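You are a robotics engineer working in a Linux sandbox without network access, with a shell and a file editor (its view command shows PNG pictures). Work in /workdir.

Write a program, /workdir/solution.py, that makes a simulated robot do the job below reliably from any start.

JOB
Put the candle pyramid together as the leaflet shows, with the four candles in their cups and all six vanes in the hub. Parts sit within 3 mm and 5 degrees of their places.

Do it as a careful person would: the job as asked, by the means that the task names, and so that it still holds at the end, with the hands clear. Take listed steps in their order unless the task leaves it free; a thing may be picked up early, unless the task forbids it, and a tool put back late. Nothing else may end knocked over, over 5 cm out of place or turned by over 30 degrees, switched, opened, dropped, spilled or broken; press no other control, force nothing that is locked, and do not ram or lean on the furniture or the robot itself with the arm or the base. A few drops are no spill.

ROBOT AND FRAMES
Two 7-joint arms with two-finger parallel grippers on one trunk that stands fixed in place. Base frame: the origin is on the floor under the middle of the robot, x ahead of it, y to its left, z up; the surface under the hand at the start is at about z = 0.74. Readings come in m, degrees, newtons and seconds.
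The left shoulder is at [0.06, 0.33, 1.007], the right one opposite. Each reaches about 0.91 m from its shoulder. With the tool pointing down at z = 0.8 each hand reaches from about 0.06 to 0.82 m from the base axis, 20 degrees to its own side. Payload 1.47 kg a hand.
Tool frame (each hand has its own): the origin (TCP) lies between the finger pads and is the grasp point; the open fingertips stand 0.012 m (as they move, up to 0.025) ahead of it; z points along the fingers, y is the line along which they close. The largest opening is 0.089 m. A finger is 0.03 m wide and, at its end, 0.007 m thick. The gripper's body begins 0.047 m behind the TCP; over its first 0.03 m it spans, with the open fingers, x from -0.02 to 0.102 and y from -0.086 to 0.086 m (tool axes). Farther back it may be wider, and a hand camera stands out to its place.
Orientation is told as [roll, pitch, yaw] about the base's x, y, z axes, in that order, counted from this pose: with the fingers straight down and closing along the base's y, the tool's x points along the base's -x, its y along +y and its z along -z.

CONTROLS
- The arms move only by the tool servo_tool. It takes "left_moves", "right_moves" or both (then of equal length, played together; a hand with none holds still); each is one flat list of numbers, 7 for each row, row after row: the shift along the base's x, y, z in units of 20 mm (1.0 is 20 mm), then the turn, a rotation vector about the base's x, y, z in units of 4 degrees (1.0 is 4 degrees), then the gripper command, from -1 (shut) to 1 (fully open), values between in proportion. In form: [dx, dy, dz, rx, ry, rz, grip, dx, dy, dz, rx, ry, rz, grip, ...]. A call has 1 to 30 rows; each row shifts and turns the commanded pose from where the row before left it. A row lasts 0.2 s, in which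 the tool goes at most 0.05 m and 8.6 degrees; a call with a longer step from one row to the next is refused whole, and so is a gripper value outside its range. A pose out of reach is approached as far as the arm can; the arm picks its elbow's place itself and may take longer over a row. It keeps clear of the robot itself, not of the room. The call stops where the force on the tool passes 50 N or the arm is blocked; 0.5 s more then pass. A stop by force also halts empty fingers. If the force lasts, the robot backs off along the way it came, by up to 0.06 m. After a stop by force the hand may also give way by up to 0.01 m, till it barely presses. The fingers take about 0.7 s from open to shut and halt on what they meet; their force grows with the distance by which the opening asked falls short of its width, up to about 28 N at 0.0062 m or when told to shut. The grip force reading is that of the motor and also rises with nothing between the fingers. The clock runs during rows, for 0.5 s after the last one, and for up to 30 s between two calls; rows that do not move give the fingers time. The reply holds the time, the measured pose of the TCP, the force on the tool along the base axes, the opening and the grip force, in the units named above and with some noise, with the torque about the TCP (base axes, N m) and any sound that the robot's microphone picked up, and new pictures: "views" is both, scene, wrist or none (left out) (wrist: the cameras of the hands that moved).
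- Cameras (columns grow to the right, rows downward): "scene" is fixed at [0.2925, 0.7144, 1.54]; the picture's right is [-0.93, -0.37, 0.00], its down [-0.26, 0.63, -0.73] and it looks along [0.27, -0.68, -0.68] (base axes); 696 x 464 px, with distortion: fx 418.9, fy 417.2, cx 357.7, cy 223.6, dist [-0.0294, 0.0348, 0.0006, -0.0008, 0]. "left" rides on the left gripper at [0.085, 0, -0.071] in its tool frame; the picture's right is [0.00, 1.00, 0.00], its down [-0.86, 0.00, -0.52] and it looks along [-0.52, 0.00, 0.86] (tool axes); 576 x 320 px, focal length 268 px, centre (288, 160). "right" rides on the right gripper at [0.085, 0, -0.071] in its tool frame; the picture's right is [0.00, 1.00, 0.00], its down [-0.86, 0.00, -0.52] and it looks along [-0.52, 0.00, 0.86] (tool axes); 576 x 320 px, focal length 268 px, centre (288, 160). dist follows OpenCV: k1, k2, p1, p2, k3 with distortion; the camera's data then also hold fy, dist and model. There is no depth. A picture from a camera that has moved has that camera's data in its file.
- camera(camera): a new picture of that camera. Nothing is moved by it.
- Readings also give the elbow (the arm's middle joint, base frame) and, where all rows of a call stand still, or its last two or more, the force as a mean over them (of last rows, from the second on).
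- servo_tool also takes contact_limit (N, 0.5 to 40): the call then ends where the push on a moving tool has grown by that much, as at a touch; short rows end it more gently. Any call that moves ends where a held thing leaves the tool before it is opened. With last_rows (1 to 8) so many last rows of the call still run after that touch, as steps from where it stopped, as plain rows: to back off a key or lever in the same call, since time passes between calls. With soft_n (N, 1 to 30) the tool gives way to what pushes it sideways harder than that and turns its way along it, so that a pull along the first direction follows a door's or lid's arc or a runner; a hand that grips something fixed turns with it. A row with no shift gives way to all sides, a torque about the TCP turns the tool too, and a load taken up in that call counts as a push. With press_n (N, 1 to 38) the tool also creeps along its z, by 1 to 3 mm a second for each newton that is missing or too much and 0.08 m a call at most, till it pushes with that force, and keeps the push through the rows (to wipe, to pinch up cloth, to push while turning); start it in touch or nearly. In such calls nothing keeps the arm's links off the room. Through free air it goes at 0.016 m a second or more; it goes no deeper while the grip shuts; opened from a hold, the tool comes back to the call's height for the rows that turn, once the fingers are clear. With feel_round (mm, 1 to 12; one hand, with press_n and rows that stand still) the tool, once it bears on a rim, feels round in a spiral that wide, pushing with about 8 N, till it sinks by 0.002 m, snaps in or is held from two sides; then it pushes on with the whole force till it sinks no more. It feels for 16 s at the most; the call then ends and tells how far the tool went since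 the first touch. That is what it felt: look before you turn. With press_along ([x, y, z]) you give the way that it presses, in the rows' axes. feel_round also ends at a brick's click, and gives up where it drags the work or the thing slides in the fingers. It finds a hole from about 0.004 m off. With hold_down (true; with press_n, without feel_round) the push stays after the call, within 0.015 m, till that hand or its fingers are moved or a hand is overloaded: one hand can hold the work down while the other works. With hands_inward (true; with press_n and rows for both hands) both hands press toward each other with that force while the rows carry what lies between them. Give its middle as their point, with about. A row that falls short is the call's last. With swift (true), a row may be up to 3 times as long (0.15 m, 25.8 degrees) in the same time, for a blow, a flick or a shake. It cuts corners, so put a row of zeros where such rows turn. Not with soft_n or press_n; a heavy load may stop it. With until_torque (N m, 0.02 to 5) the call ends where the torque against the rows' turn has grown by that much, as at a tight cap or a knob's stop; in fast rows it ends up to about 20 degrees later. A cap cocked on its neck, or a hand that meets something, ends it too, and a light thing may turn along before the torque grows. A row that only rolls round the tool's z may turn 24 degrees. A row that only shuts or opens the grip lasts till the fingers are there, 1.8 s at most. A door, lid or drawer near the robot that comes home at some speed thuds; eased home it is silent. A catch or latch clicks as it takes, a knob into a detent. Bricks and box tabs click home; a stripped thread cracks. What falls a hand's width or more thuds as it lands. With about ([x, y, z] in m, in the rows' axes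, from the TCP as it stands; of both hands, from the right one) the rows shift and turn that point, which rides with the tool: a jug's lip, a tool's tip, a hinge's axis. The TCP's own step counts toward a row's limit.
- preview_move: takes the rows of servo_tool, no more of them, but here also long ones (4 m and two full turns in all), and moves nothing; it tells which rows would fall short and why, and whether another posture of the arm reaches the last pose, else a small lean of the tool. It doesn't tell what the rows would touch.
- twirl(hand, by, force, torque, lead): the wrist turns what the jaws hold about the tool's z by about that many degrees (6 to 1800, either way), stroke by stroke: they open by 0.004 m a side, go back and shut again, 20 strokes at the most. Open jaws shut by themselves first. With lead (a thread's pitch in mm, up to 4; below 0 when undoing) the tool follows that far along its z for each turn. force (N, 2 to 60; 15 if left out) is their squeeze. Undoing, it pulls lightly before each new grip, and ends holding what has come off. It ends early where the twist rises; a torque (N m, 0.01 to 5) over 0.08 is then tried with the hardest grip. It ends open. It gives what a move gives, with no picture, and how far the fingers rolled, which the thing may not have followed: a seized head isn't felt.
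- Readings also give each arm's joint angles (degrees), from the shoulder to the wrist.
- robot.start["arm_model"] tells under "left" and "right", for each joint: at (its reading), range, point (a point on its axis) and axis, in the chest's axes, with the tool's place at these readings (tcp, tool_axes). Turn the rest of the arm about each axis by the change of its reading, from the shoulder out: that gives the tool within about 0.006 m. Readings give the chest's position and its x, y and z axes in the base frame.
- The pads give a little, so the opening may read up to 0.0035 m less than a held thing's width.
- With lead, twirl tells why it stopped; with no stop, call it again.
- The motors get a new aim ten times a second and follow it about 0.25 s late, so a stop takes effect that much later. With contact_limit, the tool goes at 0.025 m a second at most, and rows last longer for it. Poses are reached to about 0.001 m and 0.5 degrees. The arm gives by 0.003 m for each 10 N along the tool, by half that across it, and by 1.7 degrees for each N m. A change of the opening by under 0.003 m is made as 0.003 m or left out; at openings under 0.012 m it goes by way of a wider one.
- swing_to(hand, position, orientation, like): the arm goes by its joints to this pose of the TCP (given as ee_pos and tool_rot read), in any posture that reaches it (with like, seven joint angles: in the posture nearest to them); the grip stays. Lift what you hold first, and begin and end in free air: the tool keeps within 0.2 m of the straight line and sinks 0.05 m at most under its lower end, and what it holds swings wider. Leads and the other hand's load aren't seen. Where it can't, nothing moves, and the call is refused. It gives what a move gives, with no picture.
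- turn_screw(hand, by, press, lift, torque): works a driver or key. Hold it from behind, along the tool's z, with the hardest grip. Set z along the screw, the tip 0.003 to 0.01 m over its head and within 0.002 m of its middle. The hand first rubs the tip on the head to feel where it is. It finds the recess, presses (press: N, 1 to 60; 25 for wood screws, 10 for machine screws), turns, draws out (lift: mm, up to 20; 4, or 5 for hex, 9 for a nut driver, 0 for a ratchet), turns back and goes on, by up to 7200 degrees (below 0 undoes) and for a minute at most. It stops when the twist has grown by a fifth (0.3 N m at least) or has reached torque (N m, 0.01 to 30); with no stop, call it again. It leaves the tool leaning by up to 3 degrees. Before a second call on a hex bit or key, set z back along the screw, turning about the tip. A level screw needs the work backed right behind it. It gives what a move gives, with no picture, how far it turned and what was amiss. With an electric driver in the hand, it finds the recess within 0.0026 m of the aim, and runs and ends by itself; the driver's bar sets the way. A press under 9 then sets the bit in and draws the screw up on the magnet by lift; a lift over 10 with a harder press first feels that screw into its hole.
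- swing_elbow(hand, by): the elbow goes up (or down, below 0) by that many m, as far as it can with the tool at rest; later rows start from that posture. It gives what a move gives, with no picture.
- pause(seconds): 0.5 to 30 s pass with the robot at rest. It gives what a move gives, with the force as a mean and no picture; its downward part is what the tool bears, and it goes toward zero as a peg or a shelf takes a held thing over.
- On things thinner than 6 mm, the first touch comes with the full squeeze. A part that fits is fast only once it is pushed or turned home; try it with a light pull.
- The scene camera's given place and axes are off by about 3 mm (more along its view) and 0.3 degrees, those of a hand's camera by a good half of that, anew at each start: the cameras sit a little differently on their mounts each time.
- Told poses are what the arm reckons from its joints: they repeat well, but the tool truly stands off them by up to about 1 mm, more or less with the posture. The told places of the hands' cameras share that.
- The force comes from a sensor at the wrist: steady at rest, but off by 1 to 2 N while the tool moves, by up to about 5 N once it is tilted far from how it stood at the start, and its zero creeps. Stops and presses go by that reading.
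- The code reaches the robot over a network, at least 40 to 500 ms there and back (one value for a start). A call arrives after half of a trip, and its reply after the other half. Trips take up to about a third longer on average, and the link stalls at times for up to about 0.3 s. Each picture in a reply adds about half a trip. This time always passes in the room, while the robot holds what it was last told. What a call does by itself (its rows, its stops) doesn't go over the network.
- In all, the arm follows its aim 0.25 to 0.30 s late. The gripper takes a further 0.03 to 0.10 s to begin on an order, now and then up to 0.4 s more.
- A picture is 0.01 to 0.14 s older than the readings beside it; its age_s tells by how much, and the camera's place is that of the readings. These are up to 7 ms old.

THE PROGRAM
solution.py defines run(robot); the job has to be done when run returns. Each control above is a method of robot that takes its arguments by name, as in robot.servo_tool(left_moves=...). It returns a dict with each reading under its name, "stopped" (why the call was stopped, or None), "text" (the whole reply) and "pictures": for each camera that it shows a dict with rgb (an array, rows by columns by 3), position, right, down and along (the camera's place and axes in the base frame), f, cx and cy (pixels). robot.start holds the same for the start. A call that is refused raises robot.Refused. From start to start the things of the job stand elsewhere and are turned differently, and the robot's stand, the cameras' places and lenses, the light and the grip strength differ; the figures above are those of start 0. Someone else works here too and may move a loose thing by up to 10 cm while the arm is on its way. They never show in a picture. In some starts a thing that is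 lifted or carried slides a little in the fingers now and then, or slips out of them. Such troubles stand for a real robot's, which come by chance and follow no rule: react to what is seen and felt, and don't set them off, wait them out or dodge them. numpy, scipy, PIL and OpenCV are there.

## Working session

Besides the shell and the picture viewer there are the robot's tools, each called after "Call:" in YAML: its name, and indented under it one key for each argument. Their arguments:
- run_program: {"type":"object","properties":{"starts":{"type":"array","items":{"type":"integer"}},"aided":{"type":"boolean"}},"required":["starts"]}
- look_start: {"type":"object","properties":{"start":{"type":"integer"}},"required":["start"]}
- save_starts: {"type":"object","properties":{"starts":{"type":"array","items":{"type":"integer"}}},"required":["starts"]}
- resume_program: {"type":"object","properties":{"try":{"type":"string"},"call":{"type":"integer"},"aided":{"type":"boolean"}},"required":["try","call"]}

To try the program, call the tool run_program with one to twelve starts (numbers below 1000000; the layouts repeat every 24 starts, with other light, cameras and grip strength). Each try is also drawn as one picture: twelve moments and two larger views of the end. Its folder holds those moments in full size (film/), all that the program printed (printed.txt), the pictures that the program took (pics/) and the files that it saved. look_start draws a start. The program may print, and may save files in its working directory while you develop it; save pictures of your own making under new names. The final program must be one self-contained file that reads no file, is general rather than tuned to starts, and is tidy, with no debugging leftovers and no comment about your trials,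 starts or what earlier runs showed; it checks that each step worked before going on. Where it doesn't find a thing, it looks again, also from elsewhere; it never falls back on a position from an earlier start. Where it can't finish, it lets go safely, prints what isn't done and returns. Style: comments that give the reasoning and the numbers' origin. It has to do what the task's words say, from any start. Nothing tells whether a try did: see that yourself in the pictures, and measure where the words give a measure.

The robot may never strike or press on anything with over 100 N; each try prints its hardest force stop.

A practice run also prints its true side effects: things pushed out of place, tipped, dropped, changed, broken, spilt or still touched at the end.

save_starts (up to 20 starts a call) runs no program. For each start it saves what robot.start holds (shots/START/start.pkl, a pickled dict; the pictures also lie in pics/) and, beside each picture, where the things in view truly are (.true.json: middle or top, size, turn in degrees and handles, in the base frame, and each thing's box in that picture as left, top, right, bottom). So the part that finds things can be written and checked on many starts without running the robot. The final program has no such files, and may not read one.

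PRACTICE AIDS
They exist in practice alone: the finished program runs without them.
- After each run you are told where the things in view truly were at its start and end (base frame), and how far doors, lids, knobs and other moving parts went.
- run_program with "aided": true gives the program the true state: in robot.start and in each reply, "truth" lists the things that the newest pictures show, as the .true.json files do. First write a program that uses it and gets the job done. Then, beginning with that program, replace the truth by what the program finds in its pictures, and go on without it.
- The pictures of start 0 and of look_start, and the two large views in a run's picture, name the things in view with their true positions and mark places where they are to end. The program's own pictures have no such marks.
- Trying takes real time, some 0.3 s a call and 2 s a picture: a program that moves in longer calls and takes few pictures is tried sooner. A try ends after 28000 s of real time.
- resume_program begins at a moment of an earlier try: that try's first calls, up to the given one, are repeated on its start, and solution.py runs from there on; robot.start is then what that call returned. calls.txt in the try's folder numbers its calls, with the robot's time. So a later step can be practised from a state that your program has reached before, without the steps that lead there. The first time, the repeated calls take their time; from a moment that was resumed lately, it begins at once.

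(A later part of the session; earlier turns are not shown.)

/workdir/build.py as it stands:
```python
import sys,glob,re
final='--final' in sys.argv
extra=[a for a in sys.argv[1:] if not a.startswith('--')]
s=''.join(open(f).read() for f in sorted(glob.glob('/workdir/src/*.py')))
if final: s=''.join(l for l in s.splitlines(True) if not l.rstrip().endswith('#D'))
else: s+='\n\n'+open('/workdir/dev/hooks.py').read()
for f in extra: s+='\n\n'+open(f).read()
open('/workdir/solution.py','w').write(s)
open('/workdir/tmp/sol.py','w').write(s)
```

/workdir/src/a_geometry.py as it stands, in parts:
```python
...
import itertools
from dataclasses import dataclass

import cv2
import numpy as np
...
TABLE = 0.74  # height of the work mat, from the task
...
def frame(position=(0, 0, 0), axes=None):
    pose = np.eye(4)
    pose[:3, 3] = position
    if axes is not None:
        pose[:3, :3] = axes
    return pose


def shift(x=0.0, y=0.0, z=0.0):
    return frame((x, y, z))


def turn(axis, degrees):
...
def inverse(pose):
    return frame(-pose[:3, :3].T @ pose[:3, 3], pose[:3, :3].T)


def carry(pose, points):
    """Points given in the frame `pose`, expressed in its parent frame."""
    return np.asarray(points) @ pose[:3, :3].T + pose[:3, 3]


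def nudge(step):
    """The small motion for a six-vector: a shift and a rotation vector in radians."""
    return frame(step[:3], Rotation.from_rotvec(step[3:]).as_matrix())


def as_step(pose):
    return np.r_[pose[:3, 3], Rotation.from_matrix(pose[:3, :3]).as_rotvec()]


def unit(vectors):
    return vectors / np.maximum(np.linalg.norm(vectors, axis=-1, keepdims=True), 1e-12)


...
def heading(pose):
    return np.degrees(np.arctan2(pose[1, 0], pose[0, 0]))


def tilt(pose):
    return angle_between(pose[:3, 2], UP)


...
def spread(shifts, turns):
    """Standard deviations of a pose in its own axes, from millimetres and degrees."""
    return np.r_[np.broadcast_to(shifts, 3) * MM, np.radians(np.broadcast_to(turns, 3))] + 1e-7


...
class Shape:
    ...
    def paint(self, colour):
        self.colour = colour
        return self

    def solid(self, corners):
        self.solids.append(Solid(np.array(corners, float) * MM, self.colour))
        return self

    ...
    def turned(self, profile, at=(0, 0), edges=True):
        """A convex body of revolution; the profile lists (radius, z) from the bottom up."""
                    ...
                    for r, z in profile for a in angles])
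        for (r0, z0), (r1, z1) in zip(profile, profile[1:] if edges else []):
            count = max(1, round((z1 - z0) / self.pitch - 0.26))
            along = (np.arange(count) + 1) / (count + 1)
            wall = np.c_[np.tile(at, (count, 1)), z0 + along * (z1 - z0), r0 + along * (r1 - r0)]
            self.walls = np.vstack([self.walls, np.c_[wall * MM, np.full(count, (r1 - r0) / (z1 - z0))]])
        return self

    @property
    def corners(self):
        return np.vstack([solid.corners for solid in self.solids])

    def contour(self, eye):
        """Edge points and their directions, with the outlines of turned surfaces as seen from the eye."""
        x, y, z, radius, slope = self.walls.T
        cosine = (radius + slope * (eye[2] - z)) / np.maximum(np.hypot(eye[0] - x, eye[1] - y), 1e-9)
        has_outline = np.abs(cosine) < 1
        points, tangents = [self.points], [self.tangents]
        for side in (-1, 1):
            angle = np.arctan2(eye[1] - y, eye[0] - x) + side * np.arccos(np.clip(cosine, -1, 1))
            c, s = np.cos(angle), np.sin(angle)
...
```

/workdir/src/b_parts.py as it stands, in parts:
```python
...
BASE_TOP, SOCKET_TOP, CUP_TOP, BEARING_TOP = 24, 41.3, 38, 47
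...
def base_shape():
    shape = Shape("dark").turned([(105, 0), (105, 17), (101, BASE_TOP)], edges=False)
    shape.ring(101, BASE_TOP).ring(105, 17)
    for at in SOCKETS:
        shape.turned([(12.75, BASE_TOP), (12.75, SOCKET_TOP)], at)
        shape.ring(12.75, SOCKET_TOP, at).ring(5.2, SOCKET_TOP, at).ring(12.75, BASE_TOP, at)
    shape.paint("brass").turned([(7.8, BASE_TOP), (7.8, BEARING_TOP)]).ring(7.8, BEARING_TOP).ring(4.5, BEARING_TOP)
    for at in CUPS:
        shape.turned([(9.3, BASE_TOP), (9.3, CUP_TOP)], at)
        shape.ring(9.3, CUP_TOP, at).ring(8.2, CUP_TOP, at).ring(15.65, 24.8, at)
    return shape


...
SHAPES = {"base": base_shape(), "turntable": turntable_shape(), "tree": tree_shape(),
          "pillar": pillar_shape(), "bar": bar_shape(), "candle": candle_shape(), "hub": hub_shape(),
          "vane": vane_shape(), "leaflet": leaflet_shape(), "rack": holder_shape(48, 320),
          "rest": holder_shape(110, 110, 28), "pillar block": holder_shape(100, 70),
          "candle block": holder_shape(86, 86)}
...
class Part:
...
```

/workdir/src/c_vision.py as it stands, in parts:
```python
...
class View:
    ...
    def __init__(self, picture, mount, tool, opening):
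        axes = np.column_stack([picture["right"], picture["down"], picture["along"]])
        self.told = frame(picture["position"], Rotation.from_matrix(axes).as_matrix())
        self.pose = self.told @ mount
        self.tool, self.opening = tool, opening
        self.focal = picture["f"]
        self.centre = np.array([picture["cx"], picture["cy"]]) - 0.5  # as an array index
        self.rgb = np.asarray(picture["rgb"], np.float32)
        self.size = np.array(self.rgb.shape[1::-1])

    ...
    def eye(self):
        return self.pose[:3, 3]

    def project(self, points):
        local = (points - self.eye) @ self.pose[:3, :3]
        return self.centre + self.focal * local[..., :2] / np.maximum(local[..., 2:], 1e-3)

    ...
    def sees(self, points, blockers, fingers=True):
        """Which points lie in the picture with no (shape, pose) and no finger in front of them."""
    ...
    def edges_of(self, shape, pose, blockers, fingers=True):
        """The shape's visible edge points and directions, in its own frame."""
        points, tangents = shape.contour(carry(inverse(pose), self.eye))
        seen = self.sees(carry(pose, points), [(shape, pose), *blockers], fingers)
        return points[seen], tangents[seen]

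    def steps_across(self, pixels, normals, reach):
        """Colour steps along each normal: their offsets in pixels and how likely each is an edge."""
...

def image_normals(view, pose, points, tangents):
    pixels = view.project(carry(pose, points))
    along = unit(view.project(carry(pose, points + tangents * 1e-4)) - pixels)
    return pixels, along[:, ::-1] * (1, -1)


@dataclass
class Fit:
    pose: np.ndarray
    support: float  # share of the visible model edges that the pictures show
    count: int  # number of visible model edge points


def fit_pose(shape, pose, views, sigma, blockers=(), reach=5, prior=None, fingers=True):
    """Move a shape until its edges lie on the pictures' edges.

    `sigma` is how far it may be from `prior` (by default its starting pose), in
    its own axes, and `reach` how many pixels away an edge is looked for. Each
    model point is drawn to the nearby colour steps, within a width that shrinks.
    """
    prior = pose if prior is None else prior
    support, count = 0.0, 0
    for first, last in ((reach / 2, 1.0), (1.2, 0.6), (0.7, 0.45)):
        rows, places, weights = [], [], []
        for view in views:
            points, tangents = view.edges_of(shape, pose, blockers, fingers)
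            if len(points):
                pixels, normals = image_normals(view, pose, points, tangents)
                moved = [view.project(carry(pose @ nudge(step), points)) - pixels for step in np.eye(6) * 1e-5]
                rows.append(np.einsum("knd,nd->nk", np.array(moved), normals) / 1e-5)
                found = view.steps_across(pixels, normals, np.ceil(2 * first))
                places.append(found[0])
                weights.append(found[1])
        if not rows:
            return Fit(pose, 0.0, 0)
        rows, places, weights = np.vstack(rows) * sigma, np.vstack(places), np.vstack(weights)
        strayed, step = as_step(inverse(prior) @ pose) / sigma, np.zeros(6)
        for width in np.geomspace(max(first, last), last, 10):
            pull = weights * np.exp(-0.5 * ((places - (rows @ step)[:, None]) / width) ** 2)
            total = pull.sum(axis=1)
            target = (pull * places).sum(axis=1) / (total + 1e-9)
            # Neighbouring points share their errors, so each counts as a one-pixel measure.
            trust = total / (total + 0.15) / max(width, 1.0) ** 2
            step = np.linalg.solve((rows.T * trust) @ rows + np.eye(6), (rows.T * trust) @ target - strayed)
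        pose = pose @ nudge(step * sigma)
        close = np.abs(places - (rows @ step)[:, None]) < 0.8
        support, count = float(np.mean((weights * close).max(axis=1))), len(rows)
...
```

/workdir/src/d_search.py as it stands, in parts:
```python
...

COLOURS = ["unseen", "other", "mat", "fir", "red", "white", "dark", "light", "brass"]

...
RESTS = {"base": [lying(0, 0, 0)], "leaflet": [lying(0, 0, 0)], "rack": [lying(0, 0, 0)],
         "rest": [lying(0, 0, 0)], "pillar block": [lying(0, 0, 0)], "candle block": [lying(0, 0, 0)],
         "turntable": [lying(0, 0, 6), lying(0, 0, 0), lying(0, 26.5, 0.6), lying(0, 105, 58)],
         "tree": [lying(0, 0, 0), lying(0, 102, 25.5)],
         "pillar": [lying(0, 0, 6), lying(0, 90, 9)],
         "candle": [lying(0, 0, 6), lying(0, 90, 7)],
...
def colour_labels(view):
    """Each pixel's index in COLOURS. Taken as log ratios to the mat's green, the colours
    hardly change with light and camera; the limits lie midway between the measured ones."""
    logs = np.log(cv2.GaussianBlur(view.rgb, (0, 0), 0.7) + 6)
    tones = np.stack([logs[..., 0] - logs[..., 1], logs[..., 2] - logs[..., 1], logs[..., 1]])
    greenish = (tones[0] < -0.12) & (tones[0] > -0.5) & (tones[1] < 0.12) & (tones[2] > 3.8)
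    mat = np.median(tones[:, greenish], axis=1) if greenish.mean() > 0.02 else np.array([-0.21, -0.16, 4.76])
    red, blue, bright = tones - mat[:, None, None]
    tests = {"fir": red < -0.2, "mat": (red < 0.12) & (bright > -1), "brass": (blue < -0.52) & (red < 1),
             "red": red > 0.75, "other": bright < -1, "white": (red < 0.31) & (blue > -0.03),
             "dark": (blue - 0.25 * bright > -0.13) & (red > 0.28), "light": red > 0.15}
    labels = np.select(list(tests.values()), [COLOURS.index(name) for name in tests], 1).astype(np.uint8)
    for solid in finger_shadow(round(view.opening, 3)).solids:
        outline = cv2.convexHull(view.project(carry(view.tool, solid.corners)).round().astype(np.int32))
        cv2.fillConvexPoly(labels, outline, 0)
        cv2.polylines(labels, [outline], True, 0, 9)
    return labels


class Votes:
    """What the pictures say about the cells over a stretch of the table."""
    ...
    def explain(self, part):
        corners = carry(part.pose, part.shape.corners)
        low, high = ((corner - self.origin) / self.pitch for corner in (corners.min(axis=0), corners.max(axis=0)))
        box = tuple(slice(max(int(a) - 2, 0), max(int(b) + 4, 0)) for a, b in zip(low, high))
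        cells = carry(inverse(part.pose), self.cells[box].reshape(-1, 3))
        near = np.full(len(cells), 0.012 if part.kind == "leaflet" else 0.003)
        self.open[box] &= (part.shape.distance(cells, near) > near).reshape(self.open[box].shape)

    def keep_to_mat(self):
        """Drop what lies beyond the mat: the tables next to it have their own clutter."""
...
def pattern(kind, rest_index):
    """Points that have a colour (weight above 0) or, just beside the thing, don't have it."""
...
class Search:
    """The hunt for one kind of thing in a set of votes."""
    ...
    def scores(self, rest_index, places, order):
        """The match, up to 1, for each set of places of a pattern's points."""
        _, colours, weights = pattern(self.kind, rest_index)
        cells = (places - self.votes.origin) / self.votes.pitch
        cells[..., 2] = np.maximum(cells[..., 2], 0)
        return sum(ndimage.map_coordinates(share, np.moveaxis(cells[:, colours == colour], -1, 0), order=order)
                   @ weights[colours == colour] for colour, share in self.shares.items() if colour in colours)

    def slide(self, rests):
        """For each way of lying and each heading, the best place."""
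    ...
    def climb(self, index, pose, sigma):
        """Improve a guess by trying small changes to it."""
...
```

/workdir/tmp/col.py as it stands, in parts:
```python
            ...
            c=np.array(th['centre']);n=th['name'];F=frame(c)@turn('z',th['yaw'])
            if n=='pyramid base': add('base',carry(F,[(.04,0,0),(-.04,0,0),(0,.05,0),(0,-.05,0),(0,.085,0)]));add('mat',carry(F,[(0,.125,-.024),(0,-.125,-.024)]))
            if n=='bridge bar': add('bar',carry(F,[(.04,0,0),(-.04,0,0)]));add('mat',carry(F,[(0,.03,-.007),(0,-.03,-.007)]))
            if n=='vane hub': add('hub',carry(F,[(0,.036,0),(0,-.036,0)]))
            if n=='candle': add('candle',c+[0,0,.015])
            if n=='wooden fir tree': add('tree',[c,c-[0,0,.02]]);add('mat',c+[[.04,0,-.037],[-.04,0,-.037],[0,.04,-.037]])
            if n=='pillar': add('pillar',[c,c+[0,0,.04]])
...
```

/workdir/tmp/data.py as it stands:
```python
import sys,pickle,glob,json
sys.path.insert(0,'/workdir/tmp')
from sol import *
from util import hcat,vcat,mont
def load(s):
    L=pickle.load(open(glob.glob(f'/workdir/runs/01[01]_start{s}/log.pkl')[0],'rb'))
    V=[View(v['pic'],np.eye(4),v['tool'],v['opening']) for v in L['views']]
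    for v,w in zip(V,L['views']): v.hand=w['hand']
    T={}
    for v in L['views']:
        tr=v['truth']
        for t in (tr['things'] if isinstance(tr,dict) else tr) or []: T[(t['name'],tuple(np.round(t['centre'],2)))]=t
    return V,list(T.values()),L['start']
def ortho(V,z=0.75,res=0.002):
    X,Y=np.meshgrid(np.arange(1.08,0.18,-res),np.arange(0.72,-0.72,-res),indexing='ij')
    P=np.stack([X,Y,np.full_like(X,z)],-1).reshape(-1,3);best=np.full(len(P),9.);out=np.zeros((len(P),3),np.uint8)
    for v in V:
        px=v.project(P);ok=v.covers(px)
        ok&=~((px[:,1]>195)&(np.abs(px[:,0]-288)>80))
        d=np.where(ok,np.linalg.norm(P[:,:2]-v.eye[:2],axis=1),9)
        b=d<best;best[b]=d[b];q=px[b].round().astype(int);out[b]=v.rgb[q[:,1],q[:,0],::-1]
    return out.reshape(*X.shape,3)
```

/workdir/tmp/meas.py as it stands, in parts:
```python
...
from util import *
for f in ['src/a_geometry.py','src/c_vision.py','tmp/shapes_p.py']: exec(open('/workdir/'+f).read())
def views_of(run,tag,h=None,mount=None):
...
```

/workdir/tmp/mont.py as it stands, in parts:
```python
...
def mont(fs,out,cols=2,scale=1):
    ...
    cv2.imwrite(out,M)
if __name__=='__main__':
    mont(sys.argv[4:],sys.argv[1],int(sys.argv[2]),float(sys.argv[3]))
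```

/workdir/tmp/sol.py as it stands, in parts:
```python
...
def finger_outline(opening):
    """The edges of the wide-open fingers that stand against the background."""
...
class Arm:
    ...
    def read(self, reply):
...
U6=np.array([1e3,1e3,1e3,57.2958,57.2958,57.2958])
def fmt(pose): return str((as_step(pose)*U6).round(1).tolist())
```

View /workdir/tmp/m1.png

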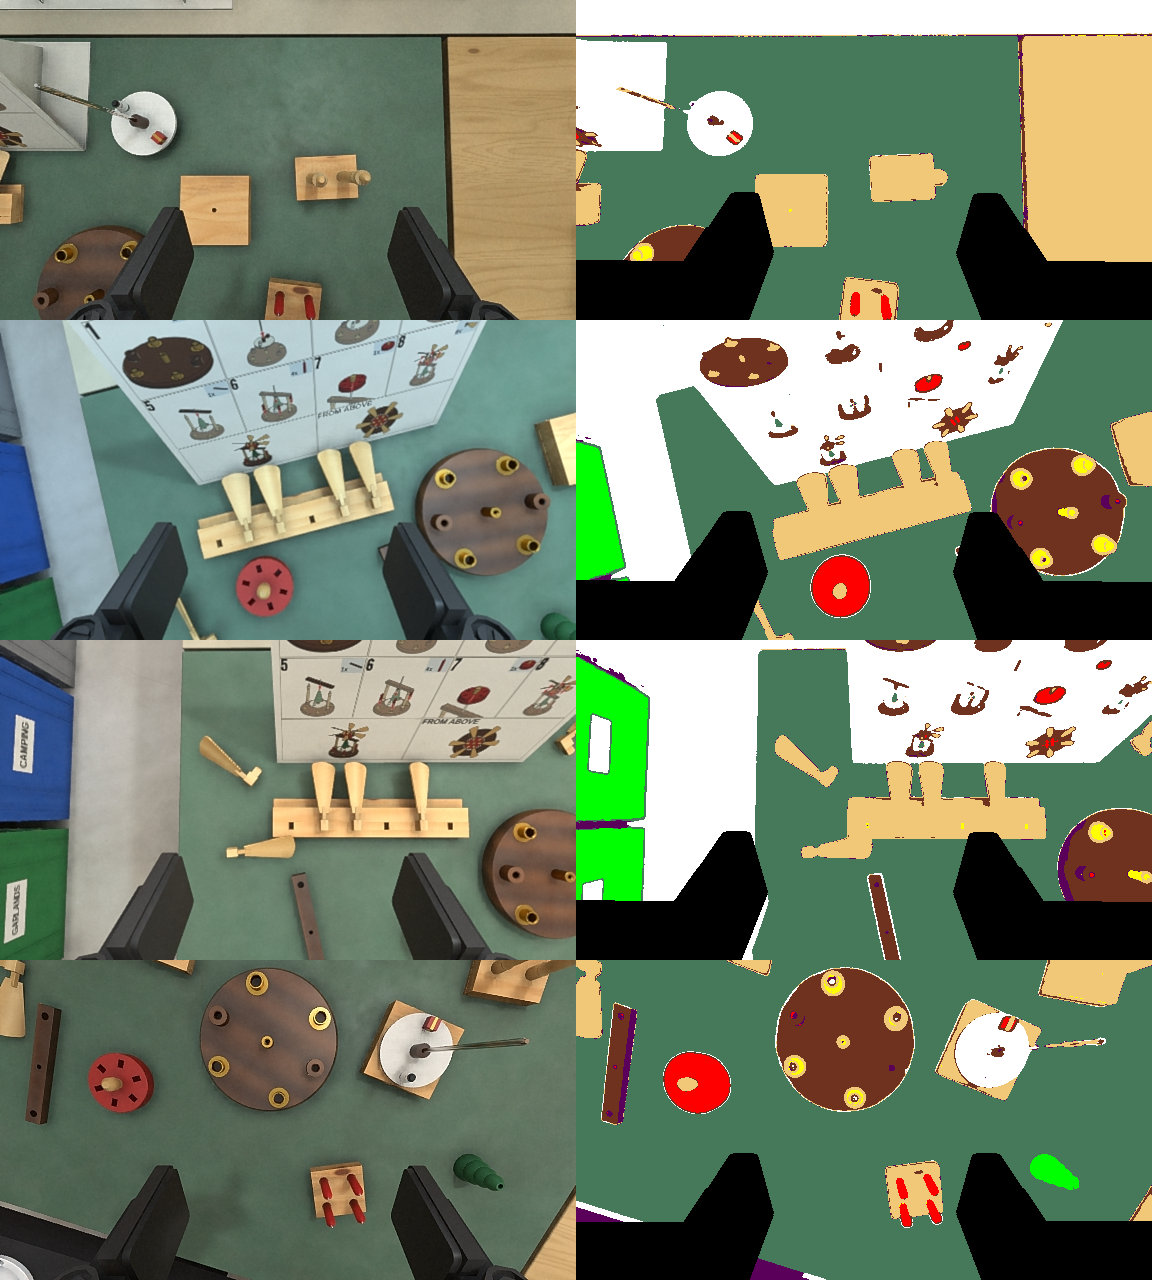

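```bash
cd /workdir && python3 - <<'EOF'
p='src/b_parts.py';s=open(p).read()
s=s.replace('shape.paint("brass").turned([(7.8, BASE_TOP)','shape.paint("light").turned([(7.8, BASE_TOP)')
s=s.replace('''    @property
    def middle(self):
        corners = self.shape.corners
        return carry(self.pose, (corners.min(axis=0) + corners.max(axis=0)) / 2)
''','''    @property
    def middle(self):
        return carry(self.pose, self.shape.middle)
''')
open(p,'w').write(s)
p='src/a_geometry.py';s=open(p).read()
s=s.replace('''    @property
    def corners(self):
        return np.vstack([solid.corners for solid in self.solids])
''','''    @functools.cached_property
    def corners(self):
        return np.vstack([solid.corners for solid in self.solids])

    @functools.cached_property
    def middle(self):
        return (self.corners.min(axis=0) + self.corners.max(axis=0)) / 2
''')
open(p,'w').write(s)
p='src/c_vision.py';s=open(p).read()
a=s.index('def fit_pose')
s=s[:a]+'''def fit_pose(shape, prior, views, sigma, about=None, blockers=(), reach=5, start=None, fingers=True):
    """Move a shape until its edges lie on the pictures' edges.

    `sigma` is how far it may be from `prior`, as a motion of the frame `about` (by
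    default its own), and `reach` how many pixels from `start` an edge is looked for.
    Each model point is drawn to the nearby colour steps, within a width that shrinks.
    """
    about = prior if about is None else about
    within = inverse(about) @ prior
    moved = about if start is None else start @ inverse(within)
    support, count = 0.0, 0
    for first, last in ((reach / 2, 1.0), (1.2, 0.6), (0.7, 0.45)):
        pose, rows, places, weights = moved @ within, [], [], []
        for view in views:
            points, tangents = view.edges_of(shape, pose, blockers, fingers)
            if len(points):
                pixels, normals = image_normals(view, pose, points, tangents)
                shifts = [view.project(carry(moved @ nudge(step) @ within, points)) - pixels for step in np.eye(6) * 1e-5]
                rows.append(np.einsum("knd,nd->nk", np.array(shifts), normals) / 1e-5)
                found = view.steps_across(pixels, normals, np.ceil(2 * first))
                places.append(found[0])
                weights.append(found[1])
        if not rows:
            return Fit(pose, 0.0, 0)
        rows, places, weights = np.vstack(rows) * sigma, np.vstack(places), np.vstack(weights)
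        strayed, step = as_step(inverse(about) @ moved) / sigma, np.zeros(6)
        for width in np.geomspace(max(first, last), last, 10):
            pull = weights * np.exp(-0.5 * ((places - (rows @ step)[:, None]) / width) ** 2)
            total = pull.sum(axis=1)
            target = (pull * places).sum(axis=1) / (total + 1e-9)
            # Neighbouring points share their errors, so each counts as a one-pixel measure.
            trust = total / (total + 0.15) / max(width, 1.0) ** 2
            step = np.linalg.solve((rows.T * trust) @ rows + np.eye(6), (rows.T * trust) @ target - strayed)
        moved = moved @ nudge(step * sigma)
        close = np.abs(places - (rows @ step)[:, None]) < 0.8
        support, count = float(np.mean((weights * close).max(axis=1))), len(rows)
    return Fit(moved @ within, support, count)
'''
s=s.replace('''        self.pose = self.told @ mount
        self.tool, self.opening = tool, opening
''','''        self.pose = self.told @ mount
        self.tool, self.opening = tool, opening
''')
open(p,'w').write(s)
p='src/d_search.py';s=open(p).read()
s=s.replace(', "dark", "light", "brass"]',', "dark", "light"]  # brass counts as light wood')
s=s.replace('''    tests = {"fir": red < -0.2, "mat": (red < 0.12) & (bright > -1), "brass": (blue < -0.52) & (red < 1),
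             "red": red > 0.75, "other": bright < -1, "white": (red < 0.31) & (blue > -0.03),
             "dark": (blue - 0.25 * bright > -0.13) & (red > 0.28), "light": red > 0.15}
''','''    tests = {"fir": red < -0.2, "mat": (red < 0.12) & (bright > -1), "red": (red > 0.75) & (blue > -0.5),
             "dark": (red > 0.3) & (blue - 0.25 * bright > -0.13), "other": bright < -1,
             "white": (red < 0.31) & (blue > -0.03), "light": red > 0.15}
''')
s+='''
    def best(self, blockers):
        """The thing that matches best, with its match in colour and in edges; None if there is none."""
        shape = SHAPES[self.kind]
        guesses = self.slide(range(len(RESTS[self.kind])))
        if not guesses or guesses[0][0] < 0.2:
            return None
        middle = carry(guesses[0][2], shape.middle)
        guesses = [guess for guess in guesses if np.linalg.norm((carry(guess[2], shape.middle) - middle)[:2]) < 0.06]
        # The best few of each way of lying: colours alone may not tell them apart.
        tries = [guess for index in range(len(RESTS[self.kind]))
                 for guess in [guess for guess in guesses if guess[1] == index][:6 if self.kind == "hub" else 3]]
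        views = sorted(self.votes.views, key=lambda view: np.linalg.norm(view.eye - middle))
        views = [view for view in views if view.sees(middle[None], [])[0]][:4]
        results = []
        for score, index, pose in tries:
            if score > guesses[0][0] - 0.25:
                sigma = freedom(self.kind)
                pose = self.climb(index, pose, sigma)[1]
                fit = fit_pose(shape, pose, views, sigma, frame(carry(pose, shape.middle)), blockers, reach=4)
                score = self.scores(index, carry(fit.pose, pattern(self.kind, index)[0])[None], order=1)[0]
                results.append((score + fit.support, score, fit))
        _, score, fit = max(results, key=lambda result: result[0])
        return Part(self.kind, fit.pose), score, fit.support


def freedom(kind):
    """How far a thing may be from a guess, about its middle in the base's axes. Vanes may
    lean on other things, and the turntable tips; the rest lie level."""
    if kind in ("vane", "turntable"):
        return spread(3, 6 if kind == "vane" else 3)
    return spread((4, 4, 1), (0.3, 0.3, 4))
'''
open(p,'w').write(s)
EOF
python3 build.py && cat > tmp/t_find.py <<'EOF'
from data import *
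import time
NAME={'pyramid base':'base','turntable':'turntable','wooden fir tree':'tree','pillar':'pillar','bridge bar':'bar','candle':'candle','vane hub':'hub','vane':'vane'}
def draw(view,parts,s=1):
    im=cv2.resize(view.rgb[...,::-1].astype(np.uint8),None,fx=s,fy=s,interpolation=cv2.INTER_CUBIC)
    for p in parts:
        px=view.project(carry(p.pose,view.edges_of(p.shape,p.pose,[])[0]))
        for u,v in (px+.5)*s-.5: im[int(round(v)),int(round(u))]=(255,255,0)
    return im
if __name__=='__main__':
  for s in map(int,sys.argv[1:]):
    V,T,_=load(s);t0=time.time()
    votes=Votes(V,(0.2,-0.8),(1.05,0.8),0.004);print('votes %.1f'%(time.time()-t0),votes.keep_to_mat())
    parts=[]
    for kind,n in [('leaflet',1),('base',1),('hub',1),('turntable',1),('tree',1),('bar',1),('candle',4),('rack',1),('rest',1),('candle block',1),('pillar block',1),('pillar',2),('vane',6)]:
        for i in range(n+1):
            t0=time.time();r=Search(votes,kind).best([(p.shape,p.pose) for p in parts])
            if r is None: print('  ',kind,'none');break
            p,sc,su=r;tr=[t for t in T if NAME.get(t['name'])==kind]
            d=min([(np.linalg.norm(p.middle-t['centre']),t) for t in tr],key=lambda x:x[0]) if tr else None
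            print('  ' if i<n else ' X',kind,'%.2f %.2f'%(sc,su),p.middle.round(3),'h %.0f t %.0f'%(heading(p.pose),tilt(p.pose)),'' if d is None else ('err %s y %d t %d'%(((p.middle-d[1]['centre'])*1000).round(),d[1]['yaw'],d[1]['tilt'])),'%.1fs'%(time.time()-t0))
            if i<n: parts.append(p);votes.explain(p)
    mont([draw(V[i],parts,1) for i in (1,2,8,9)],'m1.png',2,1)
EOF
cd tmp && python3 t_find.py 13
```

```text
votes 1.8 (array([ 0.22799996, -0.5879996 ], dtype=float32), array([1.0359986, 0.6000028], dtype=float32))
   leaflet 0.33 0.32 [0.908 0.214 0.879] h -4 t 1  1.0s
 X leaflet 0.16 0.83 [0.405 0.517 0.879] h -90 t 3  0.6s
   base 0.69 0.41 [ 0.641 -0.008  0.767] h 86 t 1 err [-1.  0.  3.] y -92 t 0 1.4s
 X base 0.26 0.11 [ 0.452 -0.592  0.77 ] h -51 t 0 err [-190. -584.    6.] y -92 t 0 0.6s
   hub 0.80 0.71 [0.536 0.177 0.768] h 59 t 1 err [-4. -4.  3.] y -121 t 0 0.6s
   hub none
   turntable 0.83 0.80 [ 0.456 -0.282  0.852] h 57 t 0 err [2. 0. 4.] y -104 t 0 2.6s
 X turntable 0.88 0.08 [0.53  0.516 0.77 ] h 110 t 118 err [ 76. 798. -78.] y -104 t 0 1.9s
   tree 0.86 0.25 [ 0.579 -0.172  0.766] h 44 t 2 err [ -2.   5. -11.] y 156 t 0 0.6s
   tree none
   bar 0.79 0.82 [0.544 0.38  0.751] h 12 t 0 err [-3. -5.  4.] y -168 t 0 0.7s
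 X bar 0.29 0.00 [1.024 0.203 0.751] h -76 t 0 err [ 477. -182.    4.] y -168 t 0 0.3s
   candle 0.63 0.65 [ 0.639 -0.341  0.783] h 33 t 1 err [ 3. -1.  2.] y -90 t 0 0.2s
   candle 0.58 0.74 [ 0.592 -0.341  0.788] h 37 t 0 err [ 2. -0.  7.] y -90 t 0 0.2s
   candle 0.59 0.75 [ 0.592 -0.295  0.794] h 37 t 1 err [ 2.  0. 13.] y -90 t 0 0.2s
   candle 0.53 0.71 [ 0.637 -0.295  0.788] h -16 t 1 err [ 1. -1.  7.] y -90 t 0 0.1s
 X candle 0.46 0.30 [0.553 0.181 0.795] h 36 t 0 err [-37. 476.  14.] y -90 t 0 0.2s
   rack 0.42 0.25 [0.73  0.214 0.748] h 4 t 0  2.2s
 X rack 0.39 0.18 [ 0.763 -0.244  0.753] h 172 t 0  1.7s
   rest 0.65 0.85 [ 0.732 -0.199  0.756] h -180 t 1  1.7s
 X rest 0.54 0.13 [ 0.734 -0.38   0.757] h 135 t 1  1.4s
   candle block 0.56 0.25 [ 0.729 -0.383  0.753] h -85 t 1  1.3s
 X candle block 0.52 0.21 [0.712 0.409 0.744] h 20 t 0  1.2s
   pillar block 0.53 0.20 [0.713 0.421 0.744] h 147 t 1  1.1s
 X pillar block 0.43 0.23 [ 0.61  -0.313  0.751] h -109 t 1  0.9s
   pillar 0.37 0.35 [0.752 0.311 0.747] h -130 t 90 err [ 18. 670. -78.] y -100 t 0 1.8s
   pillar 0.62 0.17 [ 0.555 -0.591  0.821] h -4 t 1 err [-170. -183.   -4.] y -100 t 0 1.6s
 X pillar 0.60 0.40 [0.822 0.526 0.75 ] h -115 t 89 err [ 88. 885. -75.] y -100 t 0 1.6s
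   vane 0.94 0.74 [0.826 0.514 0.754] h 52 t 78 err [-5. -6.  1.] y 52 t 80 6.2s
   vane 0.69 0.70 [0.678 0.462 0.749] h -85 t 11 err [-5. -4. -4.] y -85 t 10 5.9s
   vane 0.75 0.51 [ 0.885 -0.089  0.757] h -57 t 81 err [ 118. -297.   -6.] y 0 t 3 6.2s
   vane 0.56 0.40 [ 0.603 -0.293  0.755] h -172 t 116 err [-164. -501.   -8.] y 0 t 3 6.7s
   vane 0.54 0.23 [0.751 0.198 0.773] h -167 t 41 err [-16. -10.  10.] y 0 t 3 5.5s
   vane 0.44 0.76 [0.826 0.517 0.746] h 53 t 88 err [-5. -3. -7.] y 52 t 80 5.7s
 X vane 0.63 0.21 [ 0.719 -0.404  0.768] h 144 t 12 err [ -48. -612.    5.] y 0 t 3 5.1s
```

```bash
cd /workdir && python3 - <<'EOF'
p='src/c_vision.py';s=open(p).read()
a=s.index('def image_normals')
s=s[:a]+'''@dataclass
class Sighting:
    """A shape in a picture; `place` gives its pose for a vector of unknowns."""
    view: View
    shape: Shape
    place: Callable
    blockers: Sequence = ()
    fingers: bool = True  # whether the camera's own fingers can hide it


@dataclass
class Fit:
    unknowns: np.ndarray
    support: float  # share of the visible model edges that the pictures show
    count: int  # number of visible model edge points
    doubt: np.ndarray  # covariance of the unknowns
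    pose: np.ndarray = None


def fit_edges(sightings, sigma, reach=5, start=None):
    """Find the unknowns, each about 0 +- sigma, that lay the shapes' edges on the pictures' edges.

    `reach` is how many pixels away an edge is looked for. Each model point is
    drawn to the nearby colour steps, within a width that shrinks.
    """
    size = len(sigma)
    fit = Fit(np.zeros(size) if start is None else start, 0.0, 0, np.diag(sigma ** 2))
    for first, last in [(reach / 2, 2.0)] * (reach > 8) + [(min(reach, 8) / 2, 1.0), (1.2, 0.6), (0.7, 0.45)]:
        rows, places, weights = [], [], []
        for item in sightings:
            view, pose = item.view, item.place(fit.unknowns)
            points, tangents = view.edges_of(item.shape, pose, item.blockers, item.fingers)
            if len(points):
                pixels = view.project(carry(pose, points))
                normals = unit(view.project(carry(pose, points + tangents * 1e-4)) - pixels)[:, ::-1] * (1, -1)
                moved = [view.project(carry(item.place(fit.unknowns + step), points)) for step in np.diag(sigma) * 1e-3]
                rows.append(np.einsum("knd,nd->nk", np.array(moved) - pixels, normals) * 1e3)
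                offsets, strengths = view.steps_across(pixels, normals, np.ceil(2 * first))
                places.append(offsets)
                weights.append(strengths)
        if not rows:
            break
        rows, places, weights, step = np.vstack(rows), np.vstack(places), np.vstack(weights), np.zeros(size)
        for width in np.geomspace(max(first, last), last, 10):
            pull = weights * np.exp(-0.5 * ((places - (rows @ step)[:, None]) / width) ** 2)
            total = pull.sum(axis=1)
            target = (pull * places).sum(axis=1) / (total + 1e-9)
            # Neighbouring points share their errors, so each counts as a one-pixel measure.
            weighted = rows.T * total / (total + 0.15) / max(width, 1.0) ** 2
            doubt = np.linalg.inv(weighted @ rows + np.eye(size))
            step = doubt @ (weighted @ target - fit.unknowns / sigma)
        close = np.abs(places - (rows @ step)[:, None]) < 0.8
        fit = Fit(fit.unknowns + step * sigma, float(np.mean((weights * close).max(axis=1))), len(rows),
                  doubt * np.outer(sigma, sigma))
    return fit


def fit_pose(shape, prior, views, sigma, about=None, blockers=(), reach=5, start=None):
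    """Fit one shape, which is within `sigma` of `prior` as a motion of the frame `about`."""
    about = prior if about is None else about
    within = inverse(about) @ prior

    def place(step):
        return about @ nudge(step) @ within

    fit = fit_edges([Sighting(view, shape, place, blockers) for view in views], sigma, reach, start)
    fit.pose = place(fit.unknowns)
    return fit


def fit_mount(views, base=None):
    """Where one hand's camera truly sits: from its own fingers and, for the
    turn, from the base lying level on the table. Corrects the views."""
    def seen_as(view, pose, unknowns):
        return view.pose @ inverse(view.pose @ nudge(unknowns[:6])) @ pose

    outline = finger_outline(views[0].opening)
    sightings = [Sighting(view, outline, lambda u, view=view: seen_as(view, view.tool @ nudge(u[6:12]), u), fingers=False)
                 for view in views]
    # The mount is off by up to 5 mm and half a degree; the fingers repeat to 0.3 mm.
    sigma = np.r_[spread(2.5, 0.3), spread(0.3, 0.1)]
    if base:
        sightings += [Sighting(view, base.shape, lambda u, view=view: seen_as(view, base.pose @ nudge(u[12:]), u))
                      for view in views]
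        sigma = np.r_[sigma, spread((3, 3, 0.1), (0.02, 0.02, 2))]
    fit = fit_edges(sightings, sigma, reach=8 if base else 18)
    for view in views:
        view.pose = view.pose @ nudge(fit.unknowns[:6])
    return inverse(views[0].told) @ views[0].pose, fit
'''
open(p,'w').write(s)
p='src/a_geometry.py';s=open(p).read()
s=s.replace("from dataclasses import dataclass\n","from dataclasses import dataclass\nfrom typing import Callable, Sequence\n")
s=s.replace('''    return frame(step[:3], Rotation.from_rotvec(step[3:]).as_matrix())
''','''    return frame(step[:3], cv2.Rodrigues(np.array(step[3:], float))[0])
''')
open(p,'w').write(s)
EOF
python3 build.py && cat > tmp/t_mount.py <<'EOF'
from data import *
import time
for s in range(24):
    V,T,_=load(s);b=[t for t in T if t['name']=='pyramid base'][0]
    base=Part('base',shift(*b['centre'][:2],TABLE)@turn('z',b['yaw']));out=[]
    for h in ('right','left'):
        W=[v for v in V if v.hand==h]
        m,f=fit_mount(W);m2,f2=fit_mount(W,base)
        out.append('%s %.2f -> %s %.2f B %s'%(fmt(m),f.support,(f2.unknowns[:6]*U6).round(1),f2.support,(f2.unknowns[12:14]*1000).round(1)))
    print(s,' | '.join(out))
EOF
cd tmp && time python3 t_mount.py
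```

```text
0 [1.5, -1.3, 5.4, -0.2, -0.0, 0.0] 0.84 -> [-0.6  0.2 -0.2  0.2  0.2 -0. ] 0.77 B [-0.4  0.2] | [0.8, 0.9, -3.0, -0.0, -0.1, -0.0] 0.74 -> [ 0.5 -0.3 -0.1 -0.1 -0.2 -0. ] 0.71 B [-0.9 -0.8]
1 [-0.0, -1.4, -2.8, -0.1, -0.2, 0.1] 0.90 -> [-0.   0.4 -0.1  0.2  0.  -0. ] 0.77 B [ 0.  -0.1] | [-2.7, -2.4, -3.5, 0.0, -0.0, 0.1] 0.76 -> [ 0.4 -0.3 -0.1 -0.1 -0.2  0.1] 0.70 B [-0.7 -0.9]
2 [1.5, -0.1, -7.2, -0.1, -0.1, 0.0] 0.76 -> [-0.4  0.1  0.1  0.   0.2 -0.1] 0.61 B [0.3 0.4] | [-0.3, 0.8, 0.5, -0.1, 0.0, -0.0] 0.88 -> [ 0.8 -0.2  0.4 -0.2 -0.3  0.1] 0.75 B [ 0.1 -1.4]
3 [2.2, -1.3, 1.2, -0.1, 0.1, -0.2] 0.79 -> [-0.1 -0.2 -0.2 -0.   0.   0. ] 0.75 B [-0.5 -0.5] | [0.1, 1.0, 0.2, -0.0, 0.3, 0.2] 0.88 -> [-0.  -0.1  0.2 -0.1  0.   0. ] 0.71 B [-0.9  0.5]
4 [1.1, 1.2, 0.6, -0.2, 0.0, 0.2] 0.88 -> [-0.4  0.1 -0.5  0.2  0.2  0. ] 0.76 B [-0.6  0.2] | [-2.0, 0.6, 1.6, 0.0, 0.1, -0.0] 0.78 -> [ 0.1  0.1  0.1  0.1 -0.  -0. ] 0.71 B [-0.4  0.5]
5 [0.4, 0.7, 0.0, -0.2, -0.1, -0.0] 0.90 -> [-0.4  0.  -0.5 -0.   0.2 -0.1] 0.79 B [-0.5 -1.8] | [-2.0, -0.8, 1.8, 0.0, 0.0, -0.1] 0.81 -> [ 0.4  0.2 -0.   0.1 -0.2 -0. ] 0.71 B [-0.3 -0.6]
6 [1.5, -0.1, -2.1, -0.2, -0.2, -0.1] 0.92 -> [-0.3  0.2 -0.2  0.1  0.2 -0. ] 0.79 B [ 0.4 -0.4] | [-2.2, -1.5, -3.9, -0.0, -0.0, 0.1] 0.88 -> [ 0.3 -0.3  0.1 -0.1 -0.2  0.1] 0.70 B [-1.   0.4]
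7 [0.7, 0.8, 0.3, 0.0, -0.1, 0.1] 0.87 -> [-0.  -0.3 -0.5 -0.1  0.2  0. ] 0.67 B [ 0.8 -0.8] | [-1.0, -0.1, 1.7, 0.2, 0.1, -0.0] 0.89 -> [ 0.2 -0.6  0.3 -0.3 -0.1  0. ] 0.70 B [-0.2 -2.5]
8 [-0.3, -1.0, 3.7, -0.1, -0.1, -0.1] 0.73 -> [-0.6 -0.4  0.  -0.3  0.3 -0. ] 0.71 B [ 0.2 -1.4] | [-1.1, -1.0, -0.6, 0.1, 0.0, -0.2] 0.79 -> [ 0.6 -0.7 -0.9 -0.3 -0.5  0.1] 0.66 B [-2.7 -0.4]
9 [-0.3, -0.1, 2.5, -0.2, -0.1, -0.1] 0.77 -> [-0.2  0.1 -0.4  0.1  0.1  0. ] 0.76 B [ 1.4 -0.6] | [-1.7, -0.4, 1.8, 0.0, 0.2, 0.1] 0.84 -> [ 0.3  0.3 -0.1  0.2 -0.1 -0. ] 0.74 B [0.3 0.3]
10 [1.1, -0.8, -0.4, -0.0, 0.0, -0.1] 0.67 -> [ 0.1 -0.1  0.1  0.   0.   0.1] 0.62 B [ 0.7 -0.4] | [-1.7, -1.9, 1.2, -0.2, 0.0, 0.1] 0.85 -> [ 0.3 -0.4  0.4 -0.2 -0.1 -0. ] 0.78 B [-1.6 -0.6]
11 [1.3, -0.5, 2.7, -0.1, -0.1, -0.1] 0.87 -> [ 0.2 -0.2  0.3 -0.   0.1  0.1] 0.70 B [0.3 0.2] | [0.3, -1.2, -2.0, -0.0, 0.1, -0.1] 0.94 -> [-0.  -0.1  0.3  0.  -0.1  0. ] 0.74 B [0.2 0.7]
12 [2.8, -1.5, 1.5, -0.1, 0.1, 0.1] 0.83 -> [-0.7  0.1 -0.2  0.1  0.3  0.1] 0.70 B [-0.2  0.1] | [-1.1, -1.0, -0.9, -0.1, 0.3, 0.1] 0.86 -> [ 0.4  0.5  0.5 -0.  -0.1  0. ] 0.68 B [ 0.7 -1.6]
13 [1.0, 0.8, 2.1, -0.2, -0.1, 0.1] 0.74 -> [-0.3 -0.1 -0.  -0.   0.1  0. ] 0.72 B [0.  0.2] | [-3.8, -3.6, -1.0, -0.1, 0.1, 0.0] 0.92 -> [ 0.8 -0.2 -0.8  0.1 -0.4  0. ] 0.75 B [-2.2  0.4]
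14 [0.3, 0.1, 1.5, 0.1, -0.1, 0.1] 0.79 -> [-0.3 -0.2  0.3 -0.1  0.1 -0. ] 0.61 B [0. 0.] | [-1.4, -1.2, -3.3, -0.2, 0.1, 0.0] 0.95 -> [ 0.3  0.5  0.1  0.3 -0.1 -0.1] 0.80 B [0.2 0. ]
15 [1.4, -1.2, 1.1, 0.0, -0.1, 0.0] 0.78 -> [-0.   0.1  0.   0.1  0.1  0. ] 0.70 B [ 0.3 -1.1] | [-1.2, 0.2, -1.9, -0.1, -0.1, -0.2] 0.85 -> [ 0.5  0.4 -0.3  0.3 -0.2 -0. ] 0.73 B [0.8 0. ]
16 [1.2, 2.4, 3.2, 0.1, -0.1, 0.0] 0.84 -> [-0.2 -0.1  0.2 -0.   0.1 -0. ] 0.60 B [0.5 1.3] | [-3.0, -1.6, 0.3, -0.1, 0.1, 0.1] 0.86 -> [ 0.3 -0.2  0.1 -0.1 -0.2 -0. ] 0.77 B [-0.4 -0.7]
17 [0.8, -1.2, 0.6, 0.0, -0.1, 0.1] 0.68 -> [ 0.2 -0.4  0.2 -0.3 -0.1 -0.1] 0.61 B [ 0.7 -0.1] | [-1.1, -1.1, -3.4, -0.1, 0.1, 0.1] 0.90 -> [ 0.4  0.1  0.2  0.  -0.1  0. ] 0.73 B [-0.7  0.4]
18 [0.6, -0.3, 1.4, 0.1, -0.1, -0.1] 0.86 -> [-0.6 -0.5  0.1 -0.1  0.3  0. ] 0.70 B [0.  0.9] | [-3.7, -1.9, 0.1, 0.0, 0.1, 0.1] 0.77 -> [-0.1 -0.3 -0.2 -0.1 -0.1 -0. ] 0.66 B [-1.7  0.3]
19 [1.8, 0.9, 2.0, -0.0, -0.1, -0.2] 0.87 -> [-0.1  0.3  0.1  0.   0.  -0. ] 0.73 B [-0.1  0.2] | [-1.6, -1.0, -0.8, -0.1, 0.0, 0.1] 0.85 -> [ 0.  -0.2  0.4 -0.1 -0.1 -0.1] 0.70 B [-0.5  0.6]
20 [-1.5, -1.6, 1.0, 0.1, 0.1, 0.9] 0.67 -> [-1.2 -0.9  1.8 -0.1 -0.  -1. ] 0.72 B [-1.8  0.7] | [-2.4, -0.6, 0.4, 0.1, 0.1, 0.0] 0.88 -> [-0.1 -0.3  0.1 -0.2 -0.   0. ] 0.62 B [-0.7 -0. ]
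21 [1.4, -0.6, -2.7, -0.0, -0.2, 0.1] 0.74 -> [-0.3  0.1  0.4  0.2  0.2 -0. ] 0.70 B [0.2 1.3] | [-0.5, 0.0, -3.6, -0.1, 0.1, 0.0] 0.85 -> [ 0.4 -0.2  0.1 -0.1 -0.2  0. ] 0.73 B [-1.3 -0.6]
22 [1.4, 1.9, 1.9, -0.1, -0.1, 0.1] 0.87 -> [-0.5 -0.1 -0.5  0.1  0.3 -0.1] 0.68 B [1.2 0.3] | [-1.3, -0.1, -0.6, -0.1, 0.1, 0.1] 0.87 -> [ 0.3  0.2 -0.1  0.2 -0.1 -0. ] 0.78 B [-0.6 -0.2]
23 [1.2, 0.5, -1.0, -0.1, -0.1, -0.2] 0.91 -> [ 0.2  0.5 -0.1  0.3 -0.1  0.1] 0.75 B [0.1 0.9] | [-2.4, -1.9, 1.8, -0.1, 0.0, -0.1] 0.94 -> [ 0.1 -0.2  0.3 -0.  -0.1 -0. ] 0.77 B [-0.4  0.1]
real	0m11.411s
user	0m18.030s
sys	0m0.265s
```

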